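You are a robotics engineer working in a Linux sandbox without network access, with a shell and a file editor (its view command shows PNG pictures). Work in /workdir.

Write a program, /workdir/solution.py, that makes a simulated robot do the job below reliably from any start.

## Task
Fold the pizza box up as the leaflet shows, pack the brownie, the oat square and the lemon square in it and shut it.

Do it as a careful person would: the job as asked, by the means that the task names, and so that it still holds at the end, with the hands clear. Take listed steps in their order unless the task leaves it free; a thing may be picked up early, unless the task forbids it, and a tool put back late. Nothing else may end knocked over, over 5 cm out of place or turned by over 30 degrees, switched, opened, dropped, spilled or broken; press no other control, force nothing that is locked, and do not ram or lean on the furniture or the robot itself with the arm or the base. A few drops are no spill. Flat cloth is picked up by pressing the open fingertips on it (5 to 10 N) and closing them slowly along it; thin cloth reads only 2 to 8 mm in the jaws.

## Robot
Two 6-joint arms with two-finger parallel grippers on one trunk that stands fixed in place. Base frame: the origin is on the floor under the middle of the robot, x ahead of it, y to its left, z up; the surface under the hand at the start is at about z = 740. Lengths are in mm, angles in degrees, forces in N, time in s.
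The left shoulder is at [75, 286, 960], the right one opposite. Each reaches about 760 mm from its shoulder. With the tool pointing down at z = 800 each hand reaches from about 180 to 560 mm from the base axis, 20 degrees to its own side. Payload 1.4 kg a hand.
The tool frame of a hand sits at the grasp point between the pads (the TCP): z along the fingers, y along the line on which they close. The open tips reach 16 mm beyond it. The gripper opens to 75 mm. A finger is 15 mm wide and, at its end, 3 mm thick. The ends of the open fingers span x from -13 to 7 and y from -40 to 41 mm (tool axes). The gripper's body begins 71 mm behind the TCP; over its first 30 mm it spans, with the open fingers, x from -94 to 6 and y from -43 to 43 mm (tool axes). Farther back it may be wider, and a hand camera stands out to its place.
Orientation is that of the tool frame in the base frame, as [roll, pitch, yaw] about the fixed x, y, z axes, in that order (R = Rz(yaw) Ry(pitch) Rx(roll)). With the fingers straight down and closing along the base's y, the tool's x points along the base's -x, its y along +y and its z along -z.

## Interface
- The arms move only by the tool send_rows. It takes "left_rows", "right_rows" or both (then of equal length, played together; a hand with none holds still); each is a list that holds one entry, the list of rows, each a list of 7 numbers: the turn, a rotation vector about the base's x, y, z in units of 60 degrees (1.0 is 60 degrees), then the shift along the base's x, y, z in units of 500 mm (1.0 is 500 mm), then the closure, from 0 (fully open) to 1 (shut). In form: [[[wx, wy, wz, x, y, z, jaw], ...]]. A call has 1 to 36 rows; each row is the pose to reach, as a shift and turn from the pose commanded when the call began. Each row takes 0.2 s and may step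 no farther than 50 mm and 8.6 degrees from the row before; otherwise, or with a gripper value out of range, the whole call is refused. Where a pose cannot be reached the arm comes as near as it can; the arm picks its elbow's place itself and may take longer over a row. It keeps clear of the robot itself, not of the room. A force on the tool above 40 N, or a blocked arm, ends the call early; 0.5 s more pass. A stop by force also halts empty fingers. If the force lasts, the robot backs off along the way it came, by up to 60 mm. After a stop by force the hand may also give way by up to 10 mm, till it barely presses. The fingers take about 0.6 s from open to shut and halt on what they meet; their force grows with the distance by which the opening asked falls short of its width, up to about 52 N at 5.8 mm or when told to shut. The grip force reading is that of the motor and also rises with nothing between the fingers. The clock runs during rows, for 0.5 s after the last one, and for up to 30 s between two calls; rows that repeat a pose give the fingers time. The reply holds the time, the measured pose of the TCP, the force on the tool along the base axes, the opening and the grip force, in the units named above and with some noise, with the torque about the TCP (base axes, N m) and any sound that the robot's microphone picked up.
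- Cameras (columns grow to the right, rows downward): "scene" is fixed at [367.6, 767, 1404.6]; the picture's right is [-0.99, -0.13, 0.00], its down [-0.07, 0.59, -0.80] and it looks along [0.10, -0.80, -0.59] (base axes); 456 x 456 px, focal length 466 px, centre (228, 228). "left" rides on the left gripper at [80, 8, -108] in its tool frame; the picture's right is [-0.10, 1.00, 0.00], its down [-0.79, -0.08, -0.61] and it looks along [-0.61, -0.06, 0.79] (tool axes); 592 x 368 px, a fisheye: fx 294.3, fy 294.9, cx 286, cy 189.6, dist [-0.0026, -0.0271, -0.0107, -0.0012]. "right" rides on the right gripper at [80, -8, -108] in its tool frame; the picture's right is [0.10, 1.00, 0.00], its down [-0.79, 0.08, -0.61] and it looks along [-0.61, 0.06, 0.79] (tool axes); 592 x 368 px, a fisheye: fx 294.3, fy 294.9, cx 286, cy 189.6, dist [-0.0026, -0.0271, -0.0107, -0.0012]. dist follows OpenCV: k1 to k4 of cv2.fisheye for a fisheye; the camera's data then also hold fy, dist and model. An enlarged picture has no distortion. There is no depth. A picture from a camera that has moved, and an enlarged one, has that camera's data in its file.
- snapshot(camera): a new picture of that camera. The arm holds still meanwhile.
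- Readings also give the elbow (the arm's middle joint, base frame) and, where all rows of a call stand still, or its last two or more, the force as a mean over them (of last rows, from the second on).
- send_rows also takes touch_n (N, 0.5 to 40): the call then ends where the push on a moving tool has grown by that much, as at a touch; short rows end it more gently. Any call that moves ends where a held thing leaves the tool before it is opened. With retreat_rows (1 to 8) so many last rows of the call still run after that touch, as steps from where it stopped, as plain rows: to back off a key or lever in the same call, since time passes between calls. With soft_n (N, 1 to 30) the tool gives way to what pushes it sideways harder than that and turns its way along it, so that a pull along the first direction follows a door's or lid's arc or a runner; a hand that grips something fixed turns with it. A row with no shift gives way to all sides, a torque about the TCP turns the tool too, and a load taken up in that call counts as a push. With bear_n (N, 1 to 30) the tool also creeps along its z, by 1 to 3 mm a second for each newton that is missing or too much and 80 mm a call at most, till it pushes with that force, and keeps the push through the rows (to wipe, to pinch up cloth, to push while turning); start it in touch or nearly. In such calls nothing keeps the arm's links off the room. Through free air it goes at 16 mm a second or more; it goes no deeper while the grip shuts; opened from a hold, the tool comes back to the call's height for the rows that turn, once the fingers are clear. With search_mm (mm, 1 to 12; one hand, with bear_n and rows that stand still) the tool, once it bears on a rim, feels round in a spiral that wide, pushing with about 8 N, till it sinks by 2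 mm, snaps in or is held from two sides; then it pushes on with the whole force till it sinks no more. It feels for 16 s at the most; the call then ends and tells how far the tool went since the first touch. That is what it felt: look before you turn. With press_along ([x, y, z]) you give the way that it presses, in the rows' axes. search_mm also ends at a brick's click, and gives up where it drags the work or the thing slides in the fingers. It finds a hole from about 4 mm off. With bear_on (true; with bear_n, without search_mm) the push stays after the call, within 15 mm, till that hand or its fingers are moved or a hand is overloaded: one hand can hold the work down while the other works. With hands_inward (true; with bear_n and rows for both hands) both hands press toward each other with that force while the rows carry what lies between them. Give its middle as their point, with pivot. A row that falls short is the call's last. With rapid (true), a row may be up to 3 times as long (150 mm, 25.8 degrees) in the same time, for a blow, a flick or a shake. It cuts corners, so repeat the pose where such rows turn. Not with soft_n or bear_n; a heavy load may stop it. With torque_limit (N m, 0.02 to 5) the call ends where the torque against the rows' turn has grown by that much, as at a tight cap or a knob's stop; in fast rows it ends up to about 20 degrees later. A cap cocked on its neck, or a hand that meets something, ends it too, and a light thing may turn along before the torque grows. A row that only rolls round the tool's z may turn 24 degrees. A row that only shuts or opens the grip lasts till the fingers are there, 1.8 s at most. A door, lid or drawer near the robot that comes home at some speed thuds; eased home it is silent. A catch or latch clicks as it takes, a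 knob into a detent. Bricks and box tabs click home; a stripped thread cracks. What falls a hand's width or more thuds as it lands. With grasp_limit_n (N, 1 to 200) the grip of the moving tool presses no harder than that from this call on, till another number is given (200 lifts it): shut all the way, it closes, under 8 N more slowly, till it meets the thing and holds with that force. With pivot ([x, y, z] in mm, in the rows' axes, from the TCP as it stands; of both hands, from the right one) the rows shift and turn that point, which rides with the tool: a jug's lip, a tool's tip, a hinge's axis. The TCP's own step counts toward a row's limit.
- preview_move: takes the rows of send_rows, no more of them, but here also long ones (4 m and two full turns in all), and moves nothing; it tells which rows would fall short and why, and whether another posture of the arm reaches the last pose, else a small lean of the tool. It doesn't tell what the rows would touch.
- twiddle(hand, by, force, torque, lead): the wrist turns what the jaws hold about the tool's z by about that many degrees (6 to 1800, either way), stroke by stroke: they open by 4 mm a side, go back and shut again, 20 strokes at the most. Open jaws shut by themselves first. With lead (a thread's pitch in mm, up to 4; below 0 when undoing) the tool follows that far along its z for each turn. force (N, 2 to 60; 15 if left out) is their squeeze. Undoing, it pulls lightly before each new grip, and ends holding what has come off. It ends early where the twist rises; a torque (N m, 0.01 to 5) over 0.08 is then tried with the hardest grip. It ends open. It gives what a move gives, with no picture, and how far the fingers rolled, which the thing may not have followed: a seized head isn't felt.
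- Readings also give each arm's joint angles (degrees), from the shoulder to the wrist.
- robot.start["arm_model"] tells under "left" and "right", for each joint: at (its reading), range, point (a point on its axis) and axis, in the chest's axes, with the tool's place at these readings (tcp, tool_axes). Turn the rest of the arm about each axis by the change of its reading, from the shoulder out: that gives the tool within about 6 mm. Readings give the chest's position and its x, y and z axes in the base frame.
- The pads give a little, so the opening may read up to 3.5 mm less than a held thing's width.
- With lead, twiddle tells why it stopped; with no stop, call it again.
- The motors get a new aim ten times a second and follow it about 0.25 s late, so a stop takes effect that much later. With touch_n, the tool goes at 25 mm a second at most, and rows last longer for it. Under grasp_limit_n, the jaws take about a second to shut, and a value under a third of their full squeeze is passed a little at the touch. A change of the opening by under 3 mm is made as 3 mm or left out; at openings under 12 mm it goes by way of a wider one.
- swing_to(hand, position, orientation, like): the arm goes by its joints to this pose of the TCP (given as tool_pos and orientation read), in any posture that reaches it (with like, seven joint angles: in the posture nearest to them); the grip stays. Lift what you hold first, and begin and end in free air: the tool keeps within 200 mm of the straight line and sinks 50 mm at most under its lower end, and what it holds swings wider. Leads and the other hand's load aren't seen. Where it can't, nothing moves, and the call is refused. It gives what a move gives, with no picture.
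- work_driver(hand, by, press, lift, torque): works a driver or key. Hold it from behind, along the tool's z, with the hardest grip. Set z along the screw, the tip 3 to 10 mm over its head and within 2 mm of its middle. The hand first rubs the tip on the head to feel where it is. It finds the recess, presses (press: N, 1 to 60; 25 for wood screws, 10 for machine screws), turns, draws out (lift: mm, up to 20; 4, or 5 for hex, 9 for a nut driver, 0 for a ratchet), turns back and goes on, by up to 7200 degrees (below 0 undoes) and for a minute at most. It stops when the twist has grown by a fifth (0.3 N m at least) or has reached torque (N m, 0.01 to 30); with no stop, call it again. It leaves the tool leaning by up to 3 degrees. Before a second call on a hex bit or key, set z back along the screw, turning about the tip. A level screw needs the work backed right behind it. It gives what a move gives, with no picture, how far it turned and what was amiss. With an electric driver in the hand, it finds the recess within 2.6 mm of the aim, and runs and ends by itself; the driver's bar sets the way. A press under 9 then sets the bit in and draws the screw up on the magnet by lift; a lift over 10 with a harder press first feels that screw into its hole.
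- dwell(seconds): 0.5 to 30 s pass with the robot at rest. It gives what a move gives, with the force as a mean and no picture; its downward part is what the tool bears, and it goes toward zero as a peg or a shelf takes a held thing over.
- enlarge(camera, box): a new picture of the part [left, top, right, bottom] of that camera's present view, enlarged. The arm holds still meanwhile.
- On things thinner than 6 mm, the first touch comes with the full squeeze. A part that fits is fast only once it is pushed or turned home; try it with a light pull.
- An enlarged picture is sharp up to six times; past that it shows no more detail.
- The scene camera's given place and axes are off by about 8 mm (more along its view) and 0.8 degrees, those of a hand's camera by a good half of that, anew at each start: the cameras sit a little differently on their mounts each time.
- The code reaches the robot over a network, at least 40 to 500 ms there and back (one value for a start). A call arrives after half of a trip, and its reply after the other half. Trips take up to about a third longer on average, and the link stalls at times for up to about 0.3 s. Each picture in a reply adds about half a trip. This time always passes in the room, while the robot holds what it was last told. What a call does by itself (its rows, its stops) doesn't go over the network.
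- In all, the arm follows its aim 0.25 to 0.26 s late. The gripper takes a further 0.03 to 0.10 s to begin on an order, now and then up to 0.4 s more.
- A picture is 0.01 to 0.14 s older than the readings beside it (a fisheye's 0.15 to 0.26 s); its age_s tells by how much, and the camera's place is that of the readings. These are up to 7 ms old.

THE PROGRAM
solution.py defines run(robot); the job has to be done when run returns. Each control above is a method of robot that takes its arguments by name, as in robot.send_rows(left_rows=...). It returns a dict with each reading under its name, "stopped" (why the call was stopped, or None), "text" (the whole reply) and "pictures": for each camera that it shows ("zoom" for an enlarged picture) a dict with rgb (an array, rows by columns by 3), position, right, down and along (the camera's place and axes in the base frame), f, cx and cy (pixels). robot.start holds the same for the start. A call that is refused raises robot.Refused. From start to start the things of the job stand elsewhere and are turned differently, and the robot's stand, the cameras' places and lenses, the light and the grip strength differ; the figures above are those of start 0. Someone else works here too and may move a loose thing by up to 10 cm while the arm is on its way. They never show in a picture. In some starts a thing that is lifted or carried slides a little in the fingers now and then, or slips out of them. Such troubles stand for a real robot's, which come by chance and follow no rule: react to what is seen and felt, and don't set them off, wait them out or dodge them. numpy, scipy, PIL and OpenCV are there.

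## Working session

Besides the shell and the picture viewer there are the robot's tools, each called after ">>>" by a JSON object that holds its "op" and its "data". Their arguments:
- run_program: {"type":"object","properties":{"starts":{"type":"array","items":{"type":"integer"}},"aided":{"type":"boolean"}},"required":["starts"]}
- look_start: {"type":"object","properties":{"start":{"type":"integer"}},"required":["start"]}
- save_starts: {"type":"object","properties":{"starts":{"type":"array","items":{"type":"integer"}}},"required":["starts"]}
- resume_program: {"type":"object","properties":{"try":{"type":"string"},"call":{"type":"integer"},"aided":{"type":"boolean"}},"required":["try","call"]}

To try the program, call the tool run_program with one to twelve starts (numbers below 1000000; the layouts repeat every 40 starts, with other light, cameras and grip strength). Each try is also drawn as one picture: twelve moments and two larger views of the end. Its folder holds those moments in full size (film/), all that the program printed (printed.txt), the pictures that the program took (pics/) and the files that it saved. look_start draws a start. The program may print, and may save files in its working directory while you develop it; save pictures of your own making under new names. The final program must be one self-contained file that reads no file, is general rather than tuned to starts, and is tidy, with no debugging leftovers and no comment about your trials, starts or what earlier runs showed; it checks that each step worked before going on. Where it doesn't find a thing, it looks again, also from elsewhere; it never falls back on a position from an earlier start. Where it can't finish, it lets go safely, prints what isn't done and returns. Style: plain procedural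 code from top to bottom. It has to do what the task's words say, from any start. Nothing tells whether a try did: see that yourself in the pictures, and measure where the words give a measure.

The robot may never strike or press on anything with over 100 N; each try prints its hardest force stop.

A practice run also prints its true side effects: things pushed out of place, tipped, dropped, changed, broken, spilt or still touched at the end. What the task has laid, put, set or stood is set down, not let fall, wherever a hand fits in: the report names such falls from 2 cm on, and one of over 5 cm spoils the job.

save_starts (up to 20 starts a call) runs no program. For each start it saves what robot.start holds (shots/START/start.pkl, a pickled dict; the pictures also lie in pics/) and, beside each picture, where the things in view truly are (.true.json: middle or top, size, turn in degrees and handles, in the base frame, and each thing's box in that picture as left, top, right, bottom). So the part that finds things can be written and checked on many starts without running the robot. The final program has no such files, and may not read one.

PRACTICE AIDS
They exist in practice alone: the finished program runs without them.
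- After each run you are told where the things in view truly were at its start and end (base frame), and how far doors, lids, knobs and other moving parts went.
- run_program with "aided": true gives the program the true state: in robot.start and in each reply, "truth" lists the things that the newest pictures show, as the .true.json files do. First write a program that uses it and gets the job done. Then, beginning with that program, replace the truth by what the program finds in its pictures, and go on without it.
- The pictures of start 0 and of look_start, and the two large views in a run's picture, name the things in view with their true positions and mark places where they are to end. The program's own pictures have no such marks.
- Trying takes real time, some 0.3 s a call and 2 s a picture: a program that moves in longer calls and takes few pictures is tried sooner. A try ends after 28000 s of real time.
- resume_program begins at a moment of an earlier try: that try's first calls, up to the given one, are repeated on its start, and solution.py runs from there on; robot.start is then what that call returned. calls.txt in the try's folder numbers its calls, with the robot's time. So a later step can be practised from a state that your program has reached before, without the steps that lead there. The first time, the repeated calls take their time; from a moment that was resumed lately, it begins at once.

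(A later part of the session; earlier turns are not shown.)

```bash
cd /workdir; cat src/c_see.py src/d_look.py
```

```text
# ---------------------------------------------------------------- seeing the box

def borders(outline):
    """Outward normals and offsets of the sides of a convex outline."""
    P = np.array(outline, float)
    sides = np.roll(P, -1, 0) - P
    normals = sides[:, ::-1] * [1, -1] / norm(sides)[:, None]
    normals *= np.sign(((P - P.mean(0)) * normals).sum(1))[:, None]
    return normals, (normals * P).sum(1)


BORDERS = {name: borders(panel[3]) for name, panel in PANELS.items()}


def outside(name, P):
    return (P[..., :2] @ BORDERS[name][0].T - BORDERS[name][1]).max(-1)


def rim(name):
    """Points round a panel: x, y, the way out and the kind of edge (0 crease, 1 cut, 2 slot)."""
    P, rows = np.array(PANELS[name][3], float), []
    for a, b, out in zip(P, np.roll(P, -1, 0), BORDERS[name][0]):
        for p in np.linspace(a, b, int(norm(b - a) / 5) + 2)[1:-1]:
            if not (p[1] < -178 and 21 < abs(p[0]) < 62):
                rows.append([*p, *out, min(outside(other, p + out) for other in PANELS) > 0])
    if name == 'floor':
        rows += [[s * x, y, 0, out, 2] for s in SIDE for x in range(27, 57, 5) for y, out in ((-72.1, -1), (-76.6, 1))]
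    return np.array(rows, float)


RIMS = {name: rim(name) for name in PANELS}


def descendants(names):
    found = list(names)
    for name, panel in PANELS.items():
        if panel[0] in found and name not in found:
            found.append(name)
    return found


def colours(picture):
    """The smoothed picture, and the logarithms of red over green, blue over green and green."""
    rgb = cv2.GaussianBlur(picture['rgb'].astype('f4'), (0, 0), 0.8) + 6
    L = np.log(cv2.GaussianBlur(rgb, (0, 0), 0.9))
    return rgb, L - L[..., 1:2] * np.array([1, 0, 1], 'f4')


def table_colour(picture):
    """How a camera sees the table, which is the greenest thing in a picture of it."""
    tint = colours(picture)[1].reshape(-1, 3)
    tint = tint[(tint[:, 1] > 3.6) & (abs(tint[:, 0] - tint[:, 2]) < 0.6)]
    grey = tint[:, 0] + tint[:, 2]
    return np.median(tint[grey < np.percentile(grey, 6) + 0.08], 0)


def view_of(hand, picture):
    """A hand camera's picture, balanced on the green of the table, with the state of the arms."""
    (rgb, tint), balance, q = colours(picture), S['balance'][hand], read_joints(hand)
    red, light, blue = np.moveaxis(tint - balance, 2, 0)
    p, R = forward(hand, q, AS_READ)
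    U, _, V = np.linalg.svd(np.array([picture['right'], picture['down'], picture['along']]).T)
    return dict(hand=hand, lens={k: picture[k] for k in ('f', 'fy', 'cx', 'cy', 'dist')},
                mount=((picture['position'] - p) @ R, R.T @ U @ V), q=q, lag=S[hand]['sent'] - q, tau=weight_torques(hand, q),
                arms=np.array([balls(h, true_joints(h), opening(h)) for h in (hand, OTHER[hand])]),
                warmth=(rgb[..., 0] * np.exp(-balance[0]) - 0.85 * rgb[..., 1]) * np.exp(-balance[1]),
                shade=np.log(rgb[..., 0]), tint=np.dstack([red, blue, light]),
                table=((red + blue < 0.09) & (abs(red - blue) < 0.4) & (red < 0.17) & (light > -1.4)).astype('f4'),
                card=((red > 0.22) & (blue < -0.04)).astype('f4'))


def camera(view, errors=None):
    """Where the camera truly was, and its axes."""
    hand, (c, C) = view['hand'], view['mount']
    errors = S['errors'][hand] if errors is None else errors
    p, R = forward(hand, view['q'] + misreading(hand, view['q'], view['lag'], errors, view['tau']), errors)
    return p + R @ (c + errors[4, :3]), R @ rot(np.radians(errors[4, 3:])) @ C


def project(lens, eye, P):
    d = (P - eye[0]) @ eye[1]
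    r = np.hypot(d[..., 0], d[..., 1]) + 1e-9
    t = np.minimum(np.arctan2(r, d[..., 2]), 1.3)
    scale = t * np.polyval([*lens['dist'][::-1], 1], t * t) / r
    return d[..., :2] * scale[..., None] * [lens['f'], lens['fy']] + [lens['cx'] - 0.5, lens['cy'] - 0.5]


def sample(image, U):
    return map_coordinates(image, [U[..., 1], U[..., 0]], order=1, mode='nearest')


def in_picture(U):
    return (abs(U[..., 1] - 184) < 179) & (np.hypot(U[..., 0] - 286, U[..., 1] - 190) < 280)


def behind_chest(eye, P):
    at = np.clip((857 - P[..., 2]) / np.maximum(eye[..., 2] - P[..., 2], 1), 0, 1)
    return np.minimum(P[..., 0], P[..., 0] + at * (eye[..., 0] - P[..., 0])) < 163


def behind_arms(arms, eye, P):
    """Which points the robot hides from the eye."""
    C, radii = arms.reshape(-1, 3) - eye, np.tile(RADII, len(arms)) + 4
    C, radii = C[norm(C) > 62], radii[norm(C) > 62]
    far = norm(P - eye)[:, None]
    along = (P - eye) / far @ C.T
    hit = ((C * C).sum(1) - along ** 2 < radii ** 2) & (along > 0) & (along < far + radii)
    return hit.any(1) | behind_chest(eye, P)


def card_ahead(frames, eye, P, margin):
    """How far before each point its line of sight first meets a panel (very negative: it meets none)."""
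    first = np.full(len(P), -1e4)
    for name, (R, t) in frames.items():
        a, d = (eye - t) @ R, (P - eye) @ R
        s = (1.5 - a[2]) / (d[:, 2] + 1e-9)
        hit = (s > 0) & (outside(name, a + s[:, None] * d) < margin)
        first = np.where(hit, np.maximum(first, (1 - s) * norm(d)), first)
    return first


def edges(view, eye, place, angles, names):
    """The edges of some panels that the camera can see, and where they should be in its picture."""
    frames, spot, parts = panel_frames(angles), (eye[0] - place[0]) @ place[1], []
    for name in names:
        (R, t), E = frames[name], RIMS[name]
        local = (spot - t) @ R
        face, out = np.sign(local[2] - 1.5), np.c_[E[:, 2:4], np.zeros(len(E))]
        blunt = (E[:, 4] == 1) & (((local[:2] - E[:, :2]) * E[:, 2:4]).sum(1) > 0) & (R[2, 2] < 0.8)
        flat = np.c_[E[:, :2], np.where(blunt, 1.5, 1.5 + 1.5 * face)]
        across = np.cross(np.cross(UP, out), flat - local)
        across *= (np.sign((across * (out - 0.15 * face * UP)).sum(1)) / (norm(across) + 1e-9))[:, None]
        parts.append((np.full(len(E), list(PANELS).index(name)), flat, E[:, 4], flat @ R.T + t, across @ R.T, blunt))
    panel, flat, kind, P, across, blunt = (np.concatenate(column) for column in zip(*parts))
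    world = P @ place[1].T + place[0]
    U = project(view['lens'], eye, world)
    normal = project(view['lens'], eye, world + across @ place[1].T) - U
    drop = -card_ahead(frames, spot, P + 5 * across, 0)
    skyline = (drop > 9e3) | (kind == 2)
    seen = (in_picture(U) & ~behind_arms(view['arms'], eye[0], world) & (skyline | blunt | (drop > 14))
            & (card_ahead(frames, spot, P - 0.5 * across, 2) < np.where(kind == 2, 5, 16)))
    below = P + (P - spot) * (3 - P[:, 2:]) / (P[:, 2:] - spot[2])
    found = dict(panel=panel, flat=flat, kind=kind, U=U, normal=normal / (norm(normal)[:, None] + 1e-9), skyline=skyline,
                 blunt=blunt, at_slot=(abs(abs(below[:, 0]) - 41.5) < 21) & (abs(below[:, 1] + 74.3) < 6))
    return {key: value[seen] for key, value in found.items()}


def profiles(image, E, steps):
    return sample(image, E['U'][:, None] + E['normal'][:, None] * steps[:, None])


def snap(view, E, reach):
    """Keep the edge points where the card ends within so many pixels, and move them there."""
    steps = np.arange(-reach - 1.25, reach + 1.3, 0.25)
    v, beyond = profiles(view['warmth'], E, steps), profiles(view['card'], E, steps[5:-5] + 3.5) * (E['kind'][:, None] < 2)
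    drop = (v[:, :-10] - v[:, 10:]) / (v[:, :-10] + v[:, 10:] + 0.5)
    k = ((v[:, :-10] - v[:, 10:]) * (drop > 0.06) * (1 - 0.85 * beyond) * (1 - 0.3 * abs(steps[5:-5]) / reach)).argmax(1)
    good = E['skyline'] & (k > 0) & (k < drop.shape[1] - 1)
    moved = dict(E, U=E['U'] + E['normal'] * steps[5:-5][k][:, None])
    return {key: value[good] for key, value in moved.items()}


def misfit(view, eye, place, frames, E):
    R, t = (np.array(column)[E['panel']] for column in zip(*frames.values()))
    U = project(view['lens'], eye, (times(R, E['flat']) + t) @ place[1].T + place[0])
    return ((U - E['U']) * E['normal']).sum(1)


def fit(view, place, angles, names, hinges=(), slack=1, reaches=(14, 7, 4, 2.5, 2.5), shift=30):
    """Bring the box, and some of its hinges, onto its skyline in a picture. Also gives the edge points that agree."""
    eye, x = camera(view), np.zeros(6 + len(hinges))
    spread = np.r_[shift, shift, slack, 0.15 * slack, 0.15 * slack, shift / 4, [5] * len(hinges)]

    def state(x):
        return ((place[0] + x[:3], rot(np.radians(x[3:6])) @ place[1]),
                dict(angles, **{name: angles[name] + change for name, change in zip(hinges, x[6:])}))

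    def residuals(x):
        moved, bent = state(x)
        d = misfit(view, eye, moved, panel_frames(bent), E) / scale
        return np.r_[d / np.sqrt(1 + d * d / 2) * np.where(E['kind'] > 0, 0.5, 0.25), x / spread]

    for reach in reaches:
        expected = edges(view, eye, *state(x), names)
        E, scale = snap(view, expected, reach), reach / 3.5
        x = least_squares(residuals, x, x_scale=spread, max_nfev=8).x
    place, angles = state(x)
    close = abs(misfit(view, eye, place, panel_frames(angles), E)) < 1.3
    return place, angles, {key: value[close] for key, value in E.items()}, close.sum() / (expected['skyline'].sum() + 20)


def search(views, place, angles, names, far, turned):
    """The pose near `place` at which the box best covers the card in the pictures and leaves the table free."""
    frames = panel_frames(angles)
    inner = card_points(angles, [name for name in PANELS if name not in names])[::11]
    ring = np.mgrid[-170:171:16, -230:370:16, 0:1].reshape(3, -1).T.astype(float)
    gap = cKDTree(card_points(angles)[:, :2]).query(ring[:, :2])[0]
    ring, parts = ring[(gap > 8) & (gap < 40)], []
    for view in views:
        eye = camera(view)
        free = ring[card_ahead(frames, (eye[0] - place[0]) @ place[1], ring, 5) < -9e3]
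        vote = view['card'] - view['table']
        parts += [(view['lens'], eye, inner, vote), (view['lens'], eye, free, -vote)]
    best = spot_of(place)
    for step, spin, steps, spins in ((18, 6, int(far / 18), int(turned / 6)), (6, 2, 2, 2)):
        tries = best + np.mgrid[-steps:steps + 1, -steps:steps + 1, -spins:spins + 1].reshape(3, -1).T * [step, step, spin]
        R, score = inverse(turn(UP, tries[:, 2])), 0
        for lens, eye, P, vote in parts:
            U = project(lens, eye, P @ R + np.c_[tries[:, :2], np.full(len(tries), TABLE)][:, None])
            column, row = np.clip(U[..., 0], 0, 591).astype(int), np.clip(U[..., 1], 0, 367).astype(int)
            score = score + (vote[row, column] * in_picture(U)).sum(1)
        best = tries[score.argmax()]
    return placed(*best)


def evidence(view, angles, names):
    """How well the picture bears out some panels at these angles: they end against the table, or stand out from other card."""
    eye, steps = camera(view), np.arange(-3, 3.1, 1.5)
    E = edges(view, eye, S['place'], angles, names)
    warmth, jump = profiles(view['warmth'], E, steps), abs(np.diff(profiles(view['shade'], E, steps))).max(1)
    inner, outer = warmth[:, :2].mean(1), warmth[:, -2:].mean(1)
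    ends = np.clip(np.maximum((inner - outer) / (inner + 0.1) / 0.45, jump / J0), 0, 1) - B0
    marks = (np.clip((jump - 0.025) / np.where(E['blunt'], J1, J2), 0, 1) - np.where(E['blunt'], B1, B2)) * ~E['at_slot']
    crowd = np.exp(-norm(E['U'][:, None] - E['U']) ** 2 / 18).sum(1)
    P = from_box(card_points(angles, [name for name in PANELS if name not in names])[::3])
    U = project(view['lens'], eye, P)
    return (np.where(E['skyline'], ends, marks * np.where(E['blunt'], 1, W2)) / crowd).sum() - WT * sample(view['table'], U[in_picture(U)]).sum()
J0=.6;B0=.5;J1=.13;J2=.06;B1=.45;B2=.4;W2=.7;WT=.35


def settle(view, choices):
    """Choose how the hinges stand, with the box at its supposed place, and fit it all to the picture."""
    angles = dict(S['angles'])
    for options in choices:
        names = descendants(options[0])
        angles.update(max(options, key=lambda option: evidence(view, dict(angles, **option), names)))
    if angles['inner wall'] == LATCHED['inner wall']:
        angles.update(LATCHED)
    hinges = [name for name, panel in PANELS.items() if angles[name] != LATCHED.get(name)
              and (angles[name] > 5 or angles.get(panel[0], 0) > 60)]
    place, angles, _, quality = fit(view, S['place'], angles, PANELS, hinges, 1, (4, 2.5, 2.5))
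    return quality, placed(*spot_of(place)), angles


def locate(view, choices=()):
    """Find the box in a picture: how surely, its place and its angles. Each choice lists ways in which hinges may stand."""
    doubtful = descendants([name for options in choices for name in options[0]])
    known, before, results = [name for name in PANELS if name not in doubtful], S['place'], []
    for far, names in product((False, True), (known, PANELS)[:1 + bool(doubtful)]):
        start = search([view], before, S['angles'], names, 130, 36) if far else before
        S['place'] = fit(view, start, S['angles'], names)[0]
        results.append(settle(view, choices))
        if results[-1][0] > 0.7:
            break
    S['place'] = before
    return best_of(results)


def calibrate(views):
    """Fit the arms' errors and the blank's pose to the edge points found in pictures of the flat blank."""
    frames, start = panel_frames({}), spot_of(S['place'])
    free = ERROR_SPREAD > 0

    def state(x):
        errors = {hand: ERRORS.copy() for hand in HANDS}
        for hand, part in zip(HANDS, np.split(x[3:], 2)):
            errors[hand][free] += part * ERROR_SPREAD[free]
        return placed(*(start + 20 * x[:3])), errors

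    def residuals(x):
        place, errors = state(x)
        d = [misfit(view, camera(view, errors[view['hand']]), place, frames, view['edges']) for view in views]
        astray = [(forward(hand, Q_USUAL + misreading(hand, Q_USUAL, errors=errors[hand]), errors[hand])[0]
                   - forward(hand, Q_USUAL, AS_READ)[0]) / 4 for hand in HANDS]
        return np.concatenate([x] + astray + [v * np.sqrt(16 / len(v) / (1 + np.mean(v * v) / 9) ** 0.5) for v in d])

    return state(least_squares(residuals, np.zeros(3 + 2 * free.sum()), max_nfev=12).x)


# ---------------------------------------------------------------- looking round

LEANS = np.array([turn(UP, a) @ turn(Y_AXIS, lean) @ turn(UP, spin - a) @ DOWN for lean in (0, 15, 28, 40, 50)
                  for a in (range(0, 360, 30) if lean else [0]) for spin in range(0, 360, 30)])
GAZE = np.array([-0.37, 0, 0.929])  # in the tool frame: the middle of what the camera sees past the fingers
GRID = np.dstack([*(np.mgrid[:MAP_SHAPE[0], :MAP_SHAPE[1]] * CELL + MAP_CORNER[:, None, None]), np.full(MAP_SHAPE, TABLE)])


def snapshot(hand):
    return view_of(hand, call('snapshot', camera=hand)['pictures'][hand])


def viewpoints(hand, target, distance, points):
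    """Safe poses that aim the camera at a target: joint angles, the camera's direction from there and which points it sees."""
    lens, (c, C) = S['cameras'][hand]
    eye = target - distance * LEANS @ GAZE
    Q, margin = backward(hand, eye - LEANS @ c, LEANS)
    R, eye, Q = LEANS[margin > 5], eye[margin > 5], Q[margin > 5]
    B = balls(hand, Q, 75)
    safe = np.min([room(B), off_card(B), off_body(hand, aimed_balls(hand, Q, 75)), apart(B, arm_now(OTHER[hand])) - 12], 0) > 18
    R, eye, Q = R[safe], eye[safe, None], Q[safe]
    U = project(lens, (eye, R @ C), points)
    across, row = abs(U[..., 0] - 286), U[..., 1]
    free = (row < 145) | ((across < 55) & (row < 265)) | (across > row - 60)
    return Q, -R @ GAZE, in_picture(U) & free & ~behind_chest(eye, points)


def go_and_see(hand, q):
    p, R = forward(hand, q)
    travel(hand, pose(p + R @ TIP, R, 75), wait=2)
    return snapshot(hand)


def rim_points(names):
    frames = panel_frames(S['angles'])
    return from_box(np.vstack([np.c_[RIMS[name][::2, :2], 0 * RIMS[name][::2, 0]] @ frames[name][0].T + frames[name][1]
                               for name in names]))


def slanted(slant, bearings=range(0, 360, 30)):
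    """Directions so far off the upright."""
    return turn(UP, bearings) @ [sind(slant), 0, cosd(slant)]


def off_by(directions, wanted):
    return np.degrees(np.arccos(np.minimum(directions @ np.transpose(wanted), 1))).min(1)


def look(choices=(), directions=(UP,)):
    """Find the box anew, best from one of these directions in its frame; from elsewhere too, if the picture is not clear."""
    names, tried = descendants([name for options in choices for name in options[0]]) or ['floor'], []
    hand = min(HANDS, key=lambda hand: norm(fingertips(hand) - S['place'][0]))
    for n in range(8):
        hand = OTHER[hand] if n in (2, 4, 6) else hand
        attempt(park, OTHER[hand])
        wanted = rim_points(names)
        points, target = np.vstack([wanted, rim_points(PANELS)]), (wanted.min(0) + wanted.max(0)) / 2
        Q, origins, seen = (np.concatenate(part) for part in zip(
            *[viewpoints(hand, target, distance + 25 * n, points) for distance in (250, 310)]))
        if not len(Q):
            continue
        score = (seen[:, :len(wanted)].mean(1) + 0.6 * seen[:, len(wanted):].mean(1)
                 - 0.014 * off_by(origins @ S['place'][1], directions) - 0.12 * abs(Q - S[hand]['aim']).max(1)
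                 - sum(norm(Q - q) < 0.6 for q in tried))
        tried.append(Q[score.argmax()])
        try:
            quality, place, angles = locate(go_and_see(hand, tried[-1]), choices)
        except Setback:
            recover()
            continue
        if quality > 0.5:
            moved = norm(place[0] - S['place'][0]) > 45
            S['place'], S['angles'] = place, angles
            if not moved:
                return
    raise Unfinished('the box cannot be seen')


def glance(hand):
    """Check from where the hand is that the box still lies where it did. An alarm is raised once for each place."""
    place, _, agreeing, quality = fit(snapshot(hand), S['place'], S['angles'], PANELS, reaches=(6, 3, 2.5), shift=2)
    if quality < 0.25 and len(agreeing['U']) / max(quality, 1e-3) > 70 and norm(S['place'][0] - S['alarm']) > 7:
        S['alarm'] = S['place'][0]
        raise Setback('the box has moved')
    if quality > 0.5:
        S['place'] = placed(*spot_of(place))


def approach(hand, waypoint):
    travel(hand, on_box([waypoint])[0], wait=1)
    glance(hand)


def distances(taken):
    return cv2.distanceTransform((~taken).astype('u1'), cv2.DIST_L2, 5) * CELL


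def under_box(margin):
    return cKDTree(from_box(card_points(S['angles']))[:, :2]).query(
        GRID[..., :2], distance_upper_bound=margin)[0] < margin


def map_table(views):
    """Map the table's front edge and what stands on it: low to the right of the box, higher to the left and behind."""
    seen, green, P = np.zeros(MAP_SHAPE), np.zeros(MAP_SHAPE), GRID.reshape(-1, 3)
    for view in views:
        eye = camera(view)
        U = project(view['lens'], eye, P)
        visible = in_picture(U) & (norm(P - eye[0]) < 750)
        visible[visible] = ~behind_arms(view['arms'], eye[0], P[visible])
        seen += visible.reshape(MAP_SHAPE)
        green += (visible & (sample(view['table'], U) > 0.7)).reshape(MAP_SHAPE)
    green = cv2.morphologyEx((green > 0.3 * seen).astype('u1'), cv2.MORPH_OPEN, np.ones((4, 4))) > 0
    x, y = GRID[..., 0], GRID[..., 1] - S['place'][0][1]
    columns = green.any(0) & (abs(y[0]) < 420)
    S['edge'] = np.percentile(x[green.argmax(0), 0][columns], 30) - CELL / 2
    taken = ~green & ~under_box(11) & (x > S['edge'] + 25)
    taken = cv2.morphologyEx(taken.astype('u1'), cv2.MORPH_OPEN, np.ones((4, 4))) > 0
    S['things'] = [(distances(taken), 772), (distances(taken & (y > 0)), 845),
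                   (distances(taken & (y > 60) & (x > S['edge'] + 390)), 940), (distances(taken & (x > S['edge'] + 520)), 1000)]


def survey_poses(hand, dice):
    """Poses, as unlike each other as can be, from which the camera sees much of the flat blank."""
    points, options = rim_points(PANELS), []
    for _ in range(8):
        target = from_box([dice.uniform(-60, 60) - 25 * SIGN[hand], dice.uniform(-70, 230), 0])
        Q, origins, seen = viewpoints(hand, target, dice.uniform(230, 330), points)
        options.append(Q[(seen.mean(1) > 0.5) & (off_by(origins, [UP]) < 48)])
    options, chosen, route = np.vstack(options), [S[hand]['aim']], [S[hand]['aim']]
    for _ in range(10):
        chosen.append(options[norm((options[:, None] - chosen) * [2, 2, 2, 1, 1.3, 0.8]).min(1).argmax()])
    chosen = chosen[1:]
    while chosen:
        route.append(chosen.pop(int(abs(np.array(chosen) - route[-1]).max(1).argmin())))
    return route[1:]


def match_blank(view, far, slack):
    place = search([view], S['place'], S['angles'], PANELS, far, 0.4 * far) if far else S['place']
    _, _, view['edges'], view['quality'] = fit(view, place, S['angles'], PANELS, slack=slack, reaches=(20, 12, 7, 4, 2.5))


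def survey():
    """Find the flat blank, calibrate both arms on pictures of it and map the table."""
    pictures = S['robot'].start['pictures']
    S['balance'] = {hand: table_colour(pictures[hand]) for hand in HANDS}
    views = [view_of(hand, pictures[hand]) for hand in HANDS]
    S['cameras'] = {view['hand']: (view['lens'], view['mount']) for view in views}
    dice = np.random.default_rng(0)
    for _ in range(3):
        S['place'] = search(views[-4:], S['place'], S['angles'], PANELS, 200, 60)
        unknown = ~under_box(45)
        S['things'] = [(distances(unknown & (GRID[..., 1] < S['place'][0][1])), 790),
                       (distances(unknown & (GRID[..., 1] > S['place'][0][1])), 850),
                       (distances(unknown & (GRID[..., 0] > np.where(GRID[..., 1] > S['place'][0][1], 520, 660))), 1000)]
        views = []
        for hand in HANDS:
            attempt(park, OTHER[hand])
            for q in survey_poses(hand, dice):
                attempt(lambda: views.append(go_and_see(hand, q)))
        attempt(lambda: views.append(go_and_see('right', backward('right', np.array([370, -200, 985]), DOWN)[0])))
        for far, slack in ((54, 20), (0, 5)):
            for view in views:
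                match_blank(view, far, slack)
            good = [view for view in views if view['quality'] > 0.55]
            S['place'], S['errors'] = calibrate(good)
        sound = [view['hand'] for view in good if np.std(misfit(
            view, camera(view), S['place'], panel_frames({}), view['edges'])) < 2.5]
        if min(sound.count(hand) for hand in HANDS) >= 8:
            for hand in HANDS:
                S[hand]['aim'] = true_joints(hand)
            map_table(views)
            return
        S['errors'] = {hand: ERRORS for hand in HANDS}
    raise Unfinished('the flat box cannot be found')
```

```bash
cd /workdir; cat src/e_fold.py
```

```text
# ---------------------------------------------------------------- shifting the box and holding it down

def on_table(points):
    """How far behind the table's front edge these points of the box are."""
    return from_box(points)[..., 0].min() - S['edge']


def slide(places, low):
    """Poses in the box frame of a hand that slides the box through these places."""
    return [pose(to_box(c + R @ low['p']), S['place'][1].T @ R @ low['R'], low['w'], F=low['F']) for c, R in places]


def raised_sides():
    return [s for s, name in SIDE.items() if S['angles'][name + ' side'] > 50]


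def drag_grips():
    """Ways to take hold of the box, each with its drawback: by a side wall, or by pressing on it while it is flat."""
    grips = []
    for s, y, tilt, spin in product(raised_sides(), (0, -30, 30), (0, 15, -15, 30, -30), (90, 270)):
        angle = S['angles'][SIDE[s] + ' side']
        grips.append((abs(tilt) / 5 + abs(y) / 15, pose([s * (76.5 + 27 * cosd(angle)), y, 1.5 + 27 * sind(angle)],
                      turn(Y_AXIS, s * (90 - angle)) @ leaning(tilt, 0, spin), 0, F=-2 * UP)))
    return grips or [(abs(pitch) / 5 + abs(y - 70) / 15, pose([0, y, 3], turn(UP, spin) @ turn(Y_AXIS, pitch) @ DOWN, 66, F=-12 * UP))
                     for y, pitch, spin in product((20, 70, 170), (0, 20, -20), range(0, 360, 30))]


def drag(target):
    """Slide the box to a place, or part of the way there."""
    here = spot_of(S['place'])
    for part in (1, 0.5, 0.25):
        stops, plans = [placed(*(here + (target - here) * t)) for t in np.linspace(0, part, 4)], []
        for hand, (drawback, grip) in product(HANDS, drag_grips()):
            way = slide(stops, grip)
            above = [shifted(k, -55 * k['R'][:, 2], F=0 * UP, w=max(k['w'], 30)) for k in (way[0], way[-1])]
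            score = min(merit(hand, way + above)[0], on_table([k['p'] for k in way]) - 0.4 * grip['w'], 30)
            if score > 0:
                score = min(score, merit(hand, [above[0], way[0]], [SIDE[s] + ' side' for s in raised_sides()])[0])
            plans.append((score - drawback, hand, way, above))
        score, hand, way, above = best_of(plans)
        if score > 5:
            break
    if score < -5:
        raise Setback('the box cannot be dragged')
    first, last, wide = way[0], way[-1], above[0]['w']
    pull = np.zeros(3) if raised_sides() else 5 * (last['p'] - first['p']) / max(norm(last['p'] - first['p']), 8)
    park(OTHER[hand])
    approach(hand, above[0])
    work(hand, [shifted(first, -10 * first['R'][:, 2], F=0 * UP, w=wide), dict(first, F=0 * UP, w=wide), dict(first, n=5)],
         grasp_limit_n=200)
    if raised_sides() and not 1 < opening(hand) < 7:
        raise Setback('the side wall is not in the jaws')
    work(hand, [dict(k, F=k['F'] + pull) for k in way], step=10, swing=2)
    work(hand, [dict(last, n=2), dict(last, F=0 * UP, w=wide, n=4), above[1]])
    S['place'] = stops[-1]


def free_places(ideal):
    """Where the box is, and where it can be slid without touching anything, nearest to the ideal place first."""
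    here, P = spot_of(S['place']), card_points(S['angles'])[::4]
    turns = np.arange(-24, 25, 12) + ideal[2] if raised_sides() else here[2:]
    spots = np.array(list(product(np.arange(-60, 91, 15) + ideal[0], np.arange(-120, 121, 15) + ideal[1], turns)))
    spots = np.vstack([here, spots[np.abs(spots - here).max(1) > 8]])
    gaps = []
    for t in np.linspace(0, 1, 6):
        at = here + t * (spots - here)
        Q = P[:, :2] @ inverse(turn(UP, at[:, 2]))[:, :2, :2] + at[:, None, :2]
        gaps.append(np.min([Q[..., 0] - 136] + [on_map(distances, Q) + 99 * (TABLE + P[:, 2] > top + 8)
                                                for distances, top in S['things']], (0, 2)))
    free = (np.min(gaps, 0) >= min(gaps[0][0] - 2, 8)) & (gaps[-1] >= 14)
    free[0] = gaps[0][0] > 2 or not free.any()
    cost = norm((spots - ideal) * [1, 0.5, 2.2]) * (np.arange(len(spots)) > 0) - (np.arange(len(spots)) == 0)
    return spots[free][cost[free].argsort()]


def arrange(ideal, planner, *arguments):
    """Plan a step, after sliding the box to a place that suits it, if need be."""
    for enough in (13, 8, 6, 4, 2, None):
        place, plans = S['place'], []
        for spot in free_places(np.array(ideal, float))[:60] if enough else [spot_of(place)]:
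            S['place'] = placed(*spot)
            here = norm(spot - spot_of(place)) < 1
            plan = planner(*arguments)
            plans.append((plan[0] + 4 * here, here, spot, plan))
            if plan[0] > (enough or 0 if here else 17 - len(plans) / 5):
                break
        S['place'] = place
        _, here, spot, plan = best_of(plans)
        if plan[0] < (enough or 0) - 5 and len(plans) > 1:
            here, spot = False, plans[1][2]
        if here and plan[0] > -3:
            return plan[1:]
        if here:
            break
        attempt(drag, spot)
        look()
    raise Unfinished('the arms do not reach the box')


def holds(hand, spots, press, turns=LEANS):
    """Ways to press on the box with shut fingers at one of the spots: score, spot, turn and balls."""
    turns, spots = np.tile(turns, (len(spots), 1, 1)), np.repeat(spots, len(turns), 0)
    c, R = from_box(spots), S['place'][1] @ turns
    Q, margin = backward(hand, c - R @ TIP, R)
    usable = (margin > 6) & ((c[:, 0] > S['edge'] + 15) | (press == 0))
    spots, turns, c, Q, margin = (v[usable] for v in (spots, turns, c, Q, margin))
    B, aimed = balls(hand, Q, 0), aimed_balls(hand, Q, 0, overshoot(hand, Q, c, -press * UP))
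    score = np.min([(margin - 3) * 3, room(B) * 2, off_body(hand, aimed) * 2], 0)
    for lift in (0, 25, 50):
        score[score > 10] = np.minimum(score[score > 10], 3 * off_card(B[score > 10] + lift * UP))
    return [v[score > 10] for v in (score, spots, turns, B, aimed)]


def best_hold(options, other):
    """The hold that keeps best clear of the other arm."""
    score, spots, turns, B, aimed = options
    if other is None or not len(score):
        return -99, None
    gap = np.minimum(apart(B, other), apart(aimed, other)) - 15
    total = np.minimum(np.minimum(score, gap), 36) + 0.02 * (np.minimum(score, 60) + np.minimum(gap, 60))
    return total.max(), pose(spots[total.argmax()], turns[total.argmax()], 0)


def hold_down(hand, hold, press):
    park(OTHER[hand])
    approach(hand, shifted(hold, 65 * UP))
    work(hand, [shifted(hold, 10 * UP), hold, dict(hold, F=-press * UP)], grasp_limit_n=20)


def range_of(name, low, high):
    return [{name: angle} for angle in range(low, high + 1, 2)]


# ---------------------------------------------------------------- sides, wings and the lid's flap

# Each of them: the middle of its crease, its length, the least and the best angle for it to rest at, and its last fold.
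FLAPS = {'left side': ((-76.5, 0), 45.4, 85, 87.5, 168), 'right side': ((76.5, 0), 45.4, 85, 87.5, 168),
         'left lid wing': ((-72, 215), 37.8, 48, 57, 115), 'right lid wing': ((72, 215), 37.8, 48, 57, 115),
         'lid flap': ((0, 280.4), 38.1, 89, 103, 173)}


def flap_grip(name, side, pitch, shift):
    """How a hand stands astride a flap: `side` tells which finger is the inner one."""
    inward = -np.array([*PANELS[name][2], 0.0])
    R = np.array([np.cross(inward * side, -UP), inward * side, -UP]).T @ turn(Y_AXIS, pitch)
    return dict(crease=np.array([*FLAPS[name][0], 1.5]) + shift * np.cross(UP, inward), inward=inward,
                length=FLAPS[name][1], side=side, R=R, heel=-4 * np.sign(pitch), soft='lid' in name)


def astride(g, a, z, tilt, span, w, press=0, along=0, finger=1, n=0):
    """The inner fingertip (finger -1: the outer) a inside the crease and z over it; a tilt lifts the outer one."""
    return pose(g['crease'] + a * g['inward'] + z * UP, turn(np.cross(UP, g['inward']), tilt) @ g['R'], w,
                (g['heel'], finger * g['side'] * (span / 2 + 1), 14), along * g['inward'] - press * UP, n)


def ratchet(hand, g, start, slope, squeeze):
    """With one finger on the crease, take the flap's edge on the other and tilt it up, a little more each time."""
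    L, wide = g['length'], g['length'] + 13
    steepest = max(tilt for tilt in (48, 51, 54, 57) if tilt < 50 or merit(hand, [astride(g, 8, 1.5, tilt, L, L, 17)])[0] > 0)
    tilts = (30, 45, 48, steepest)[sum(start > angle for angle in (12, 20, 30)):3 + g['soft']]
    both = astride(g, 6 - wide / 2, 0, -3.4, wide, wide, 18, finger=0)
    approach(hand, astride(g, 7, 60, 6, wide, wide))
    work(hand, [astride(g, 7, 12, -3.4, wide, wide), dict(both, F=0 * UP, n=2), both], wait=1, grasp_limit_n=20)
    felt = rotvec(S['place'][1].T @ forward(hand, true_joints(hand))[1] @ both['R'].T) @ np.cross(UP, g['inward'])
    level = np.clip(np.degrees(felt), -4, 4) - slope
    work(hand, [astride(g, 7, 1.5, level, wide, wide, 17, 2, n=2), astride(g, 1 + 6 * (start > 30), 1.5, level, L, L - 1, 17, 1, n=4)], wait=1)
    for tilt in tilts:
        a = 3 if tilt < 50 else 8
        work(hand, [astride(g, a - 1, 1.5, level, L, 0, 17, 2)], wait=5,
             grasp_limit_n=squeeze * (6.5 if g['soft'] and start < 3 and tilt < 40 else 10))
        span = opening(hand)
        work(hand, [astride(g, a, 1.5, tilt, span, 0, 17, 2 * (tilt < 40))], swing=5)
        slipped = opening(hand) < max(span - 9, 0.6 * L)
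        work(hand, [astride(g, a, 1.5, tilt, wide, wide, 17, n=3)])
        if slipped or tilt == tilts[-1]:
            break
        work(hand, [astride(g, 3 + 5 * (tilt > 46), 1.5, level, wide, wide, 17)])
    work(hand, [astride(g, a, 1.5, tilt - 10, wide, wide, 5), astride(g, 15, 10, 10, wide, wide),
                astride(g, 25, 20, 2, 75, 75, n=3), astride(g, 25, 60, 2, 75, 75)])


def stroke_way(g, start, end, top=42, press=17):
    """Fold a raised flap over with the outer finger while the inner one holds the box down.

    The ways: lifting the flap's edge on the pad, folding it on once the edge can slide there, and going back.
    """
    L = g['length']
    a = min(68 - L * cosd(start), L + 11)

    def point(angle, r):
        return np.array([-r * cosd(angle) - 1.5 * sind(angle), r * sind(angle) - 1.5 * cosd(angle)])

    def polar(v):
        return norm(v), np.degrees(np.arctan2(v[1], -v[0]))

    last = min(end, 90 + top)
    (d0, e0), (d1, e1) = polar(point(start, L) - [a, 1.5]), polar(point(last, L) - [a, 1.5])
    first_depth, last_depth = d0 * sind(e0 - 2), max(8, d1 * sind(e1 - top))
    lift, fold = [astride(g, a, 55, 2, 75, 75), astride(g, a, 10, 2, 75, 75), astride(g, a, 1.5, 2, 75, 75, n=2),
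                  astride(g, a, 1.5, 2, 75, 75, press)], []
    for t in np.linspace(0, 1, int((last - start) / 6) + 1):
        angle, depth = start + t * (last - start), first_depth + t * (last_depth - first_depth)
        d, e = polar(point(angle, L) - [a, 1.5])
        w, tilt = np.sqrt(d * d - depth * depth) - 1, min(top, e - np.degrees(np.arcsin(depth / d)))
        (lift if angle - tilt < 64 else fold).append(astride(g, a, 1.5, tilt, w, w, press, 3))
    for i, angle in enumerate(np.linspace(last, end, int((end - last) / 4) + 1)[1:]):
        tip = point(angle, L - last_depth)
        d, e = polar(tip - [a, 3])
        w, tilt = d - 2, min(top, e)
        fold.append(astride(g, *tip, tilt, w, w, min(22, press + (angle - last) / 1.5), 7 * (180 - angle) / 45, -1, 1 if i else 3))
    back = [astride(g, a, 1.5, b, v, v, 12, n=1) for b, v in np.linspace([tilt, w], [top, 75], 7)]
    return lift, fold, ([astride(g, a, 1.5, tilt, w, w, 12)] + back[1:]
                        + [astride(g, a, 1.5, top, 75, 75), astride(g, a, 45, top - 10, 75, 75)])


def stroke(hand, g, start, end, dwell=0):
    lift, fold, back = stroke_way(g, start, end)
    approach(hand, lift[0])
    work(hand, lift[1:], swing=5, grasp_limit_n=8 if g['soft'] else 11)
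    work(hand, fold, wait=1 + int(5 * dwell), swing=3, grasp_limit_n=30)
    work(hand, back)


def plan_flap(name):
    plans, (L, _, _, end) = [(-99,)], FLAPS[name][1:]
    for pitch, shift, side in product((0, 12, -12, 24, -24), (0, -14, 14, -27, 27), (1, -1)):
        oddity = abs(pitch) / 3 + abs(shift) / 9
        if 24 - oddity > best_of(plans)[0]:
            g = flap_grip(name, side, pitch, shift)
            lift, fold, back = stroke_way(g, 70, end)
            way = [astride(g, 7, 60, 6, L + 13, L + 13), astride(g, 7, 1.5, -5, L + 13, L + 13, 17),
                   astride(g, 5, 1.5, 48 + 2 * g['soft'], L, L, 17)] + (lift + fold)[::-4] + back[-3::2]
            for hand in HANDS:
                score = min(merit(hand, way, descendants([name]))[0], on_table([k['p'] for k in way]) - 15, 24)
                plans.append((score - oddity, hand, g))
    return best_of(plans)


def fold_flap(name, ideal):
    """Fold a flap beyond its angle, in stages, until it springs back to that angle. A fold that is held sets further."""
    (least, best, end), grips = FLAPS[name][2:], cycle([(3.8, 1), (3.2, 0.8), (4.6, 1), (3.8, 0.6), (5.2, 1.4)])
    for n in range(14):
        hand, g = arrange(ideal, plan_flap, name)
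        start = S['angles'][name]
        park(OTHER[hand])
        if start < (30 if not g['soft'] else 47 if n % 3 else 41):
            attempt(ratchet, hand, g, start, *next(grips))
        elif start < 66 and end > 140:
            attempt(stroke, hand, g, start, 115 if start < 50 else 140)
        else:
            end += 2 * attempt(stroke, hand, g, start, min(end, 175), np.clip((best - max(start + 1.5, 84)) / 0.7, 0, 10))
        over = np.clip(min(start + 22, best) + 22, 55, 122)
        look([range_of(name, -4, 110)], [cosd(over) * np.array([*PANELS[name][2], 0]) + sind(over) * UP])
        if S['angles'][name] > least - max(n - 6, 0):
            return
    raise Unfinished('the %s does not stay folded' % name)


# ---------------------------------------------------------------- the ears

def ear_name(sx, sy):
    return SIDE[sx] + (' front ear' if sy < 0 else ' back ear')


def push_way(sx, twist, slant):
    """Push a front ear square with the shut fingers, which turn along by `twist`; and the way back.

    The tips lead, low down and rising, so that the side wall is not pushed over and the ear's corner clears the creases.
    """
    lean, start = cosd(S['angles'][SIDE[sx] + ' side']), min(S['angles'][ear_name(sx, -1)], 0) - 22

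    def at(e, up=0, push=1):
        out, ahead = np.array([-sx * sind(e), -cosd(e), 0]), np.array([-sx * cosd(e), sind(e), 0])
        spin = np.clip(e, min(twist, 45), twist)
        R = turn(np.cross(ahead, UP), 12 + slant * max(sind(e - spin), 0)) @ leaning(0, 0, 90 - sx * spin)
        hinge = np.array([sx * (76.5 + 15 * lean), -78.25, np.interp(e, [0, 30, 105], [11, 14, 27]) + 42 * lean * max(sind(e), 0)])
        return pose(hinge + 44 * out - np.interp(e - spin, [-50, 0, 30, 60], [9, 5, 8, 13]) * ahead + up * UP, R, 0,
                    F=push * np.interp(e, [0, 20, 100], [0, 1, 2.6]) * ahead)

    return [at(start, 55), at(start)] + [at(e) for e in np.arange(100, start, -9)[::-1]] + [
        at(80, 0, 0), at(55, 0, 0), at(30, 0, 0), at(30, 50, 0)]


def ear_way(sx, sy, start, pitch, end):
    """Sweep an ear round with the inner finger and pinch it against its side wall; and how to let it go."""
    def at(e, up=0):
        z = np.interp(e, [25, 100, 140], [13, 26, 23])
        edge = 7 + (43 - z) * np.tan(np.radians(pitch)) if sy > 0 else 6 + (41 - z) * np.tan(np.radians(41 - pitch))
        lean = cosd(S['angles'][SIDE[sx] + ' side']) * np.interp(e, [98, 124], [1, -0.2])
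        r, wall = np.interp(e, [20, 70, 110, 150], [43, 37, 37, 43]), 76.5 + 30 * lean
        inner = wall - r * sind(e) + 1.5 * cosd(e) + 5 * np.clip(3 * cosd(e), 0, 1)
        w = max(wall + 1.5 + np.interp(e, [98, 124], [18, 0]) - inner, 13)
        push = np.interp(e, [start + 16, start + 50, 110, 135], [0, 2, 2.5, 0]) * np.array([-sx * cosd(e), -sy * sind(e), 0])
        y = 78.25 + r * cosd(e) + 1.5 * sind(e) + edge
        return pose([sx * (inner + w / 2), sy * y, z + r * lean * max(sind(e), 0) + up],
                    leaning(pitch, sx * np.interp(e, [25, 75], [12, 0]), 90), w, F=push)

    start = min(start - 16 - 8 * (start < 16), 55)
    sweep = [at(start, 52), at(start)] + [at(e) for e in np.arange(end, start, -8)[::-1]]
    outer, side = sweep[-1]['p'] + [6.5 * sx, 0, 0], np.sign(sx * sweep[-1]['R'][0, 1])
    return sweep, [pose(outer + [sx * out, 0, up], leaning(pitch, sx * (w - 13) / 5, 90), w, (0, side * w / 2, 14), n=n)
                   for w, out, up, n in [(w, 0, 0, 1) for w in range(20, 64, 7)] + [(68, 2, 0, 2), (68, 2, 45, 0)]]


def plan_ear(sx, sy):
    spots = [(-sx * x, -sy * y, 3) for x, y in product((0, 20, 38), (45, 68) if sy < 0 else (45, 108))]
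    start, plans = S['angles'][ear_name(sx, sy)], [(-99,)]
    pushes = [(push_way(sx, twist, slant), (80 - twist) / 12 + (12 - slant) / 5)
              for twist, slant in product((80, 60, 45, 32), (12, 0))] if sy < 0 and start < 35 else []
    for hand in HANDS:
        own = [(*merit(hand, sweep[::2] + release[-2:]), pitch) for pitch in (0, 10, 20)
               for sweep, release in [ear_way(sx, sy, 40 if pushes else start, pitch, 166)]]
        if best_of(own)[0] > max(best_of(plans)[0], 0):
            options, first = holds(OTHER[hand], spots, 22), [(99, [], [])]
            if pushes:
                first = [(min(score, 36) - oddity, B, way) for way, oddity in pushes for score, B in [merit(hand, way[::3])]]
            ease, before, push = best_of(first)
            for score, B, pitch in own:
                if min(ease, score) > 0:
                    clear, hold = best_hold(options, np.array([*before, *B]))
                    plans.append((min(min(score, 36) - (pitch / 10 if sy > 0 else (20 - pitch) / 8), clear, ease),
                                  hand, push, pitch, hold))
    return best_of(plans)


def sweep_ear(sx, sy, end, hand, push, pitch, hold):
    hold_down(OTHER[hand], hold, 22)
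    sweep, release = ear_way(sx, sy, 40 if push else S['angles'][ear_name(sx, sy)], pitch, end)
    approach(hand, (push + sweep)[0])
    if push:
        work(hand, push[1:-4])
        work(hand, push[-4:])
    work(hand, sweep[not push:-5], grasp_limit_n=200)
    work(hand, sweep[-5:], wait=1)
    work(hand, release)
    park(hand)
    lift_off(OTHER[hand])


def fold_ear(sx, sy, ideal):
    name = ear_name(sx, sy)
    for end in (166, 168, 170, 172, 172):
        attempt(sweep_ear, sx, sy, end, *arrange(ideal, plan_ear, sx, sy))
        look([range_of(name, -20, 110), range_of(SIDE[sx] + ' side', 60, 94), range_of(name, -20, 110)])
        if S['angles'][name] > 82:
            return
    raise Unfinished('the %s does not stay folded' % name)


# ---------------------------------------------------------------- the front wall

FRONT = [{'front wall': a, 'wall top': min(share * b, 52), 'inner wall': b - min(share * b, 52)}
         for a in range(0, 67, 3) for b in range(0, 131, 5) for share in (0.4, 0.9)[:1 + (b > 20)] if b < 3 * a - 30 or b < 6]
FRONT.append({name: LATCHED[name] for name in FRONT[0]})


def tip_way(sx, lean, cam, angle=45):
    """Clamp a side wall, tip the tray onto its front strip, so that the table bends that, and set it down."""
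    R = leaning(-lean, 0, 90 * cam)
    grip, hinge = np.array([78 * sx, -15, 20]), np.array([0, -81.6, 0])

    def at(a, press):
        return pose(hinge + turn(X_AXIS, a) @ (grip - hinge), turn(X_AXIS, a) @ R, 0, F=-press * UP)

    up = [at(a, 4) for a in np.linspace(0, angle, 7)[1:]]
    return ([pose(grip + 65 * UP, R, 45), pose(grip, R, 45), pose(grip, R, 0, n=5)], up,
            up[-2::-1] + [at(0, 0), pose(grip, R, 35, n=3), pose(grip + 65 * UP, R, 35)])


def plan_tip():
    plans = []
    for hand, sx, lean, cam in product(HANDS, SIDE, (5, 12, 18), (1, -1)):
        ways = tip_way(sx, lean, cam)
        score = min(merit(hand, ways[0] + ways[1])[0], on_table([0, -115, 0]), 30)
        plans.append((score - abs(lean - 15) / 5 - 4 * (cam < 0), hand, ways))
    return best_of(plans)


def tip_tray(hand, ways):
    park(OTHER[hand])
    approach(hand, ways[0][0])
    work(hand, ways[0][1:], grasp_limit_n=200)
    if not 1 < opening(hand) < 6:
        raise Setback('the side wall is not in the jaws')
    work(hand, ways[1], swing=4)
    work(hand, ways[2], swing=4)


def strip_point(front, top, r):
    """(y, z) on the outer face of the inner wall, r from its crease, with the front wall and the top folded so far."""
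    def along(a):
        return np.array([-cosd(a), sind(a)])

    return [-81.6, 1.5] + 47 * along(front) + 6.7 * along(front + top / 2) + r * along(front + top) + 1.5 * along(front + top - 90)


def roll_way(pitch, x, tilt):
    """For the right hand: raise the front strip, push it up and over the ears, and fold the inner wall down."""
    R, front = leaning(0, pitch), S['angles']['front wall']
    top = S['angles']['wall top'] + S['angles']['inner wall']

    def at(y, z, w, finger, F=(0, 0), n=0, tilt=0):
        return pose([x, y, z], turn(X_AXIS, tilt) @ R, w, (4, -finger * w / 2, 14), (0, *F), n)

    def against(a, b):
        return strip_point(a, b, 46) - [0, 14] if a + b < 90 else strip_point(a, b, 32)

    rise = []
    if front < 32:
        y, z = against(front, top)
        rise = [at(y - 12, z + 55, 70, -1), at(y - 12, max(z, 4), 70, -1), at(y, max(z, 4), 70, -1, (2.5, 0))]
        for a in np.linspace(front, 86, 9)[1:]:
            rise.append(at(*against(a, top + 0.35 * (a - front)), np.interp(a, [25, 60], [70, 45]), -1,
                           (np.interp(a, [20, 90], [3, 3.5]), np.interp(a, [20, 70], [1.5, 0]))))
        rise += [at(*against(65, 18), 45, -1), at(*against(42, 6), 45, -1), at(*against(42, 6) + [0, 55], 45, -1)]
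        front, top = 42, 6
    if front + top < 128:
        last = max(top, 34)
        over = [at(*against(front, top) + [-14, 55], 4, 1, n=4), at(*against(front, top) + [-14, 0], 4, 1)]
        over += [at(*against(front + t * (81 - front), top + t * (last - top)) - [5, 0], w, 1, (f, 0))
                 for t, w, f in ((0.27, 8, 1), (0.54, 24, 2), (0.79, 40, 2.5), (1, 56, 3))]
        over += [at(*strip_point(80, b, 32) - [4 * cosd(b), 0], 62, 1, np.array([cosd(b), -sind(b)]) * (2.5 + b / 18))
                 for b in np.linspace(last, 98, 6)[1:]]
    else:
        y, z = strip_point(front, 0, -13)
        over = [at(y - 14, z + 70, 70, -1, tilt=tilt), at(y - 14, z, 70, -1, tilt=tilt)]
        over += [at(*strip_point(a, 0, -13), 66, -1, ((a - front) / 7, 0), tilt=tilt) for a in np.linspace(front, 88, 4)]
        over += [at(-84, 42, 46, -1, (5, 0), tilt=tilt - 5), at(-84, 42, 46, -1, (4, 0), tilt=14)]
    down = [at(*strip_point(np.interp(b, [100, 148], [80 if front + top < 128 else 90, 90]), b, 32), min(w, over[-1]['w']),
               1, (-g, -f), 2) for b, w, g, f in
            ((110, 62, 2, 8), (124, 56, 3, 8), (136, 42, 2, 8), (148, 30, 0, 7), (160, 21, 0, 5), (172, 14, 0, 4), (180, 8, 0, 3))]
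    return rise, over, down


def plan_roll():
    plans = [(-99,)]
    for s, hand in SIDE.items():
        own = []
        for pitch, x, tilt in product((10, 22, 35), (10, 35), (35, 24) if sum(map(S['angles'].get, FRONT[0])) >= 128 else [35]):
            ways = [sided(s, way) for way in roll_way(pitch, x, tilt)]
            own.append((*merit(hand, sum(ways, [])), ways, (35 - pitch) / 10 + (35 - x) / 20 + (35 - tilt) / 3))
        if best_of(own)[0] > best_of(plans)[0]:
            floor = holds(OTHER[hand], [(x * s, y, 3) for x in (-35, -20, 0, 20) for y in (10, 30, 50)], 20)
            wall = holds(OTHER[hand], [(-48 * s, -75.5, 66)], 30, LEANS[(abs(LEANS[:, 0, 1]) > 0.8) & (LEANS[:, 2, 2] < -0.85)])
            for score, B, ways, oddity in own:
                if score > 0:
                    (clear, hold), (free, seat) = best_hold(floor, B[-18::2]), best_hold(wall, B[-1:])
                    plans.append((min(score, clear, free + 4, 30) - oddity, hand, ways, hold, seat))
    return best_of(plans)


def roll_over(hand, ways, hold, seat):
    """Roll the inner wall over the ears, pinch the double wall and press it down till its tabs click home."""
    holder, (rise, over, down) = OTHER[hand], ways
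    hold_down(holder, hold, 20)
    approach(hand, (rise + over)[0])
    work(hand, (rise + over)[1:], grasp_limit_n=200)
    work(hand, down)
    work(hand, [dict(down[-1], w=0, n=6)], grasp_limit_n=8)
    lift_off(holder)
    if not 7 < opening(hand) < 14:
        raise Setback('the inner wall is not down')
    travel(holder, on_box([shifted(seat, 30 * UP)])[0])
    seat = shifted(seat, -14 * UP)
    with suppress(Setback):
        work(holder, [seat] + [dict(seat, F=-press * UP, n=3) for press in (8, 15, 21, 27)], wait=3)
    lift_off(holder, 50)
    park(holder)
    lift_off(hand, w=35)


def fold_front(ideal):
    clicks, seated = S['clicks'], 0
    for _ in range(7):
        if S['angles']['front wall'] < 9:
            attempt(tip_tray, *arrange(ideal, plan_tip))
        else:
            seated += attempt(roll_over, *arrange(ideal, plan_roll))
        if S['clicks'] >= clicks + 2:
            S['angles'].update(LATCHED)
            return look()
        look([FRONT], slanted(32, (0, 180)))
        if seated > 1 and S['angles']['inner wall'] == LATCHED['inner wall']:
            return
    raise Unfinished('the front wall does not lock')
```

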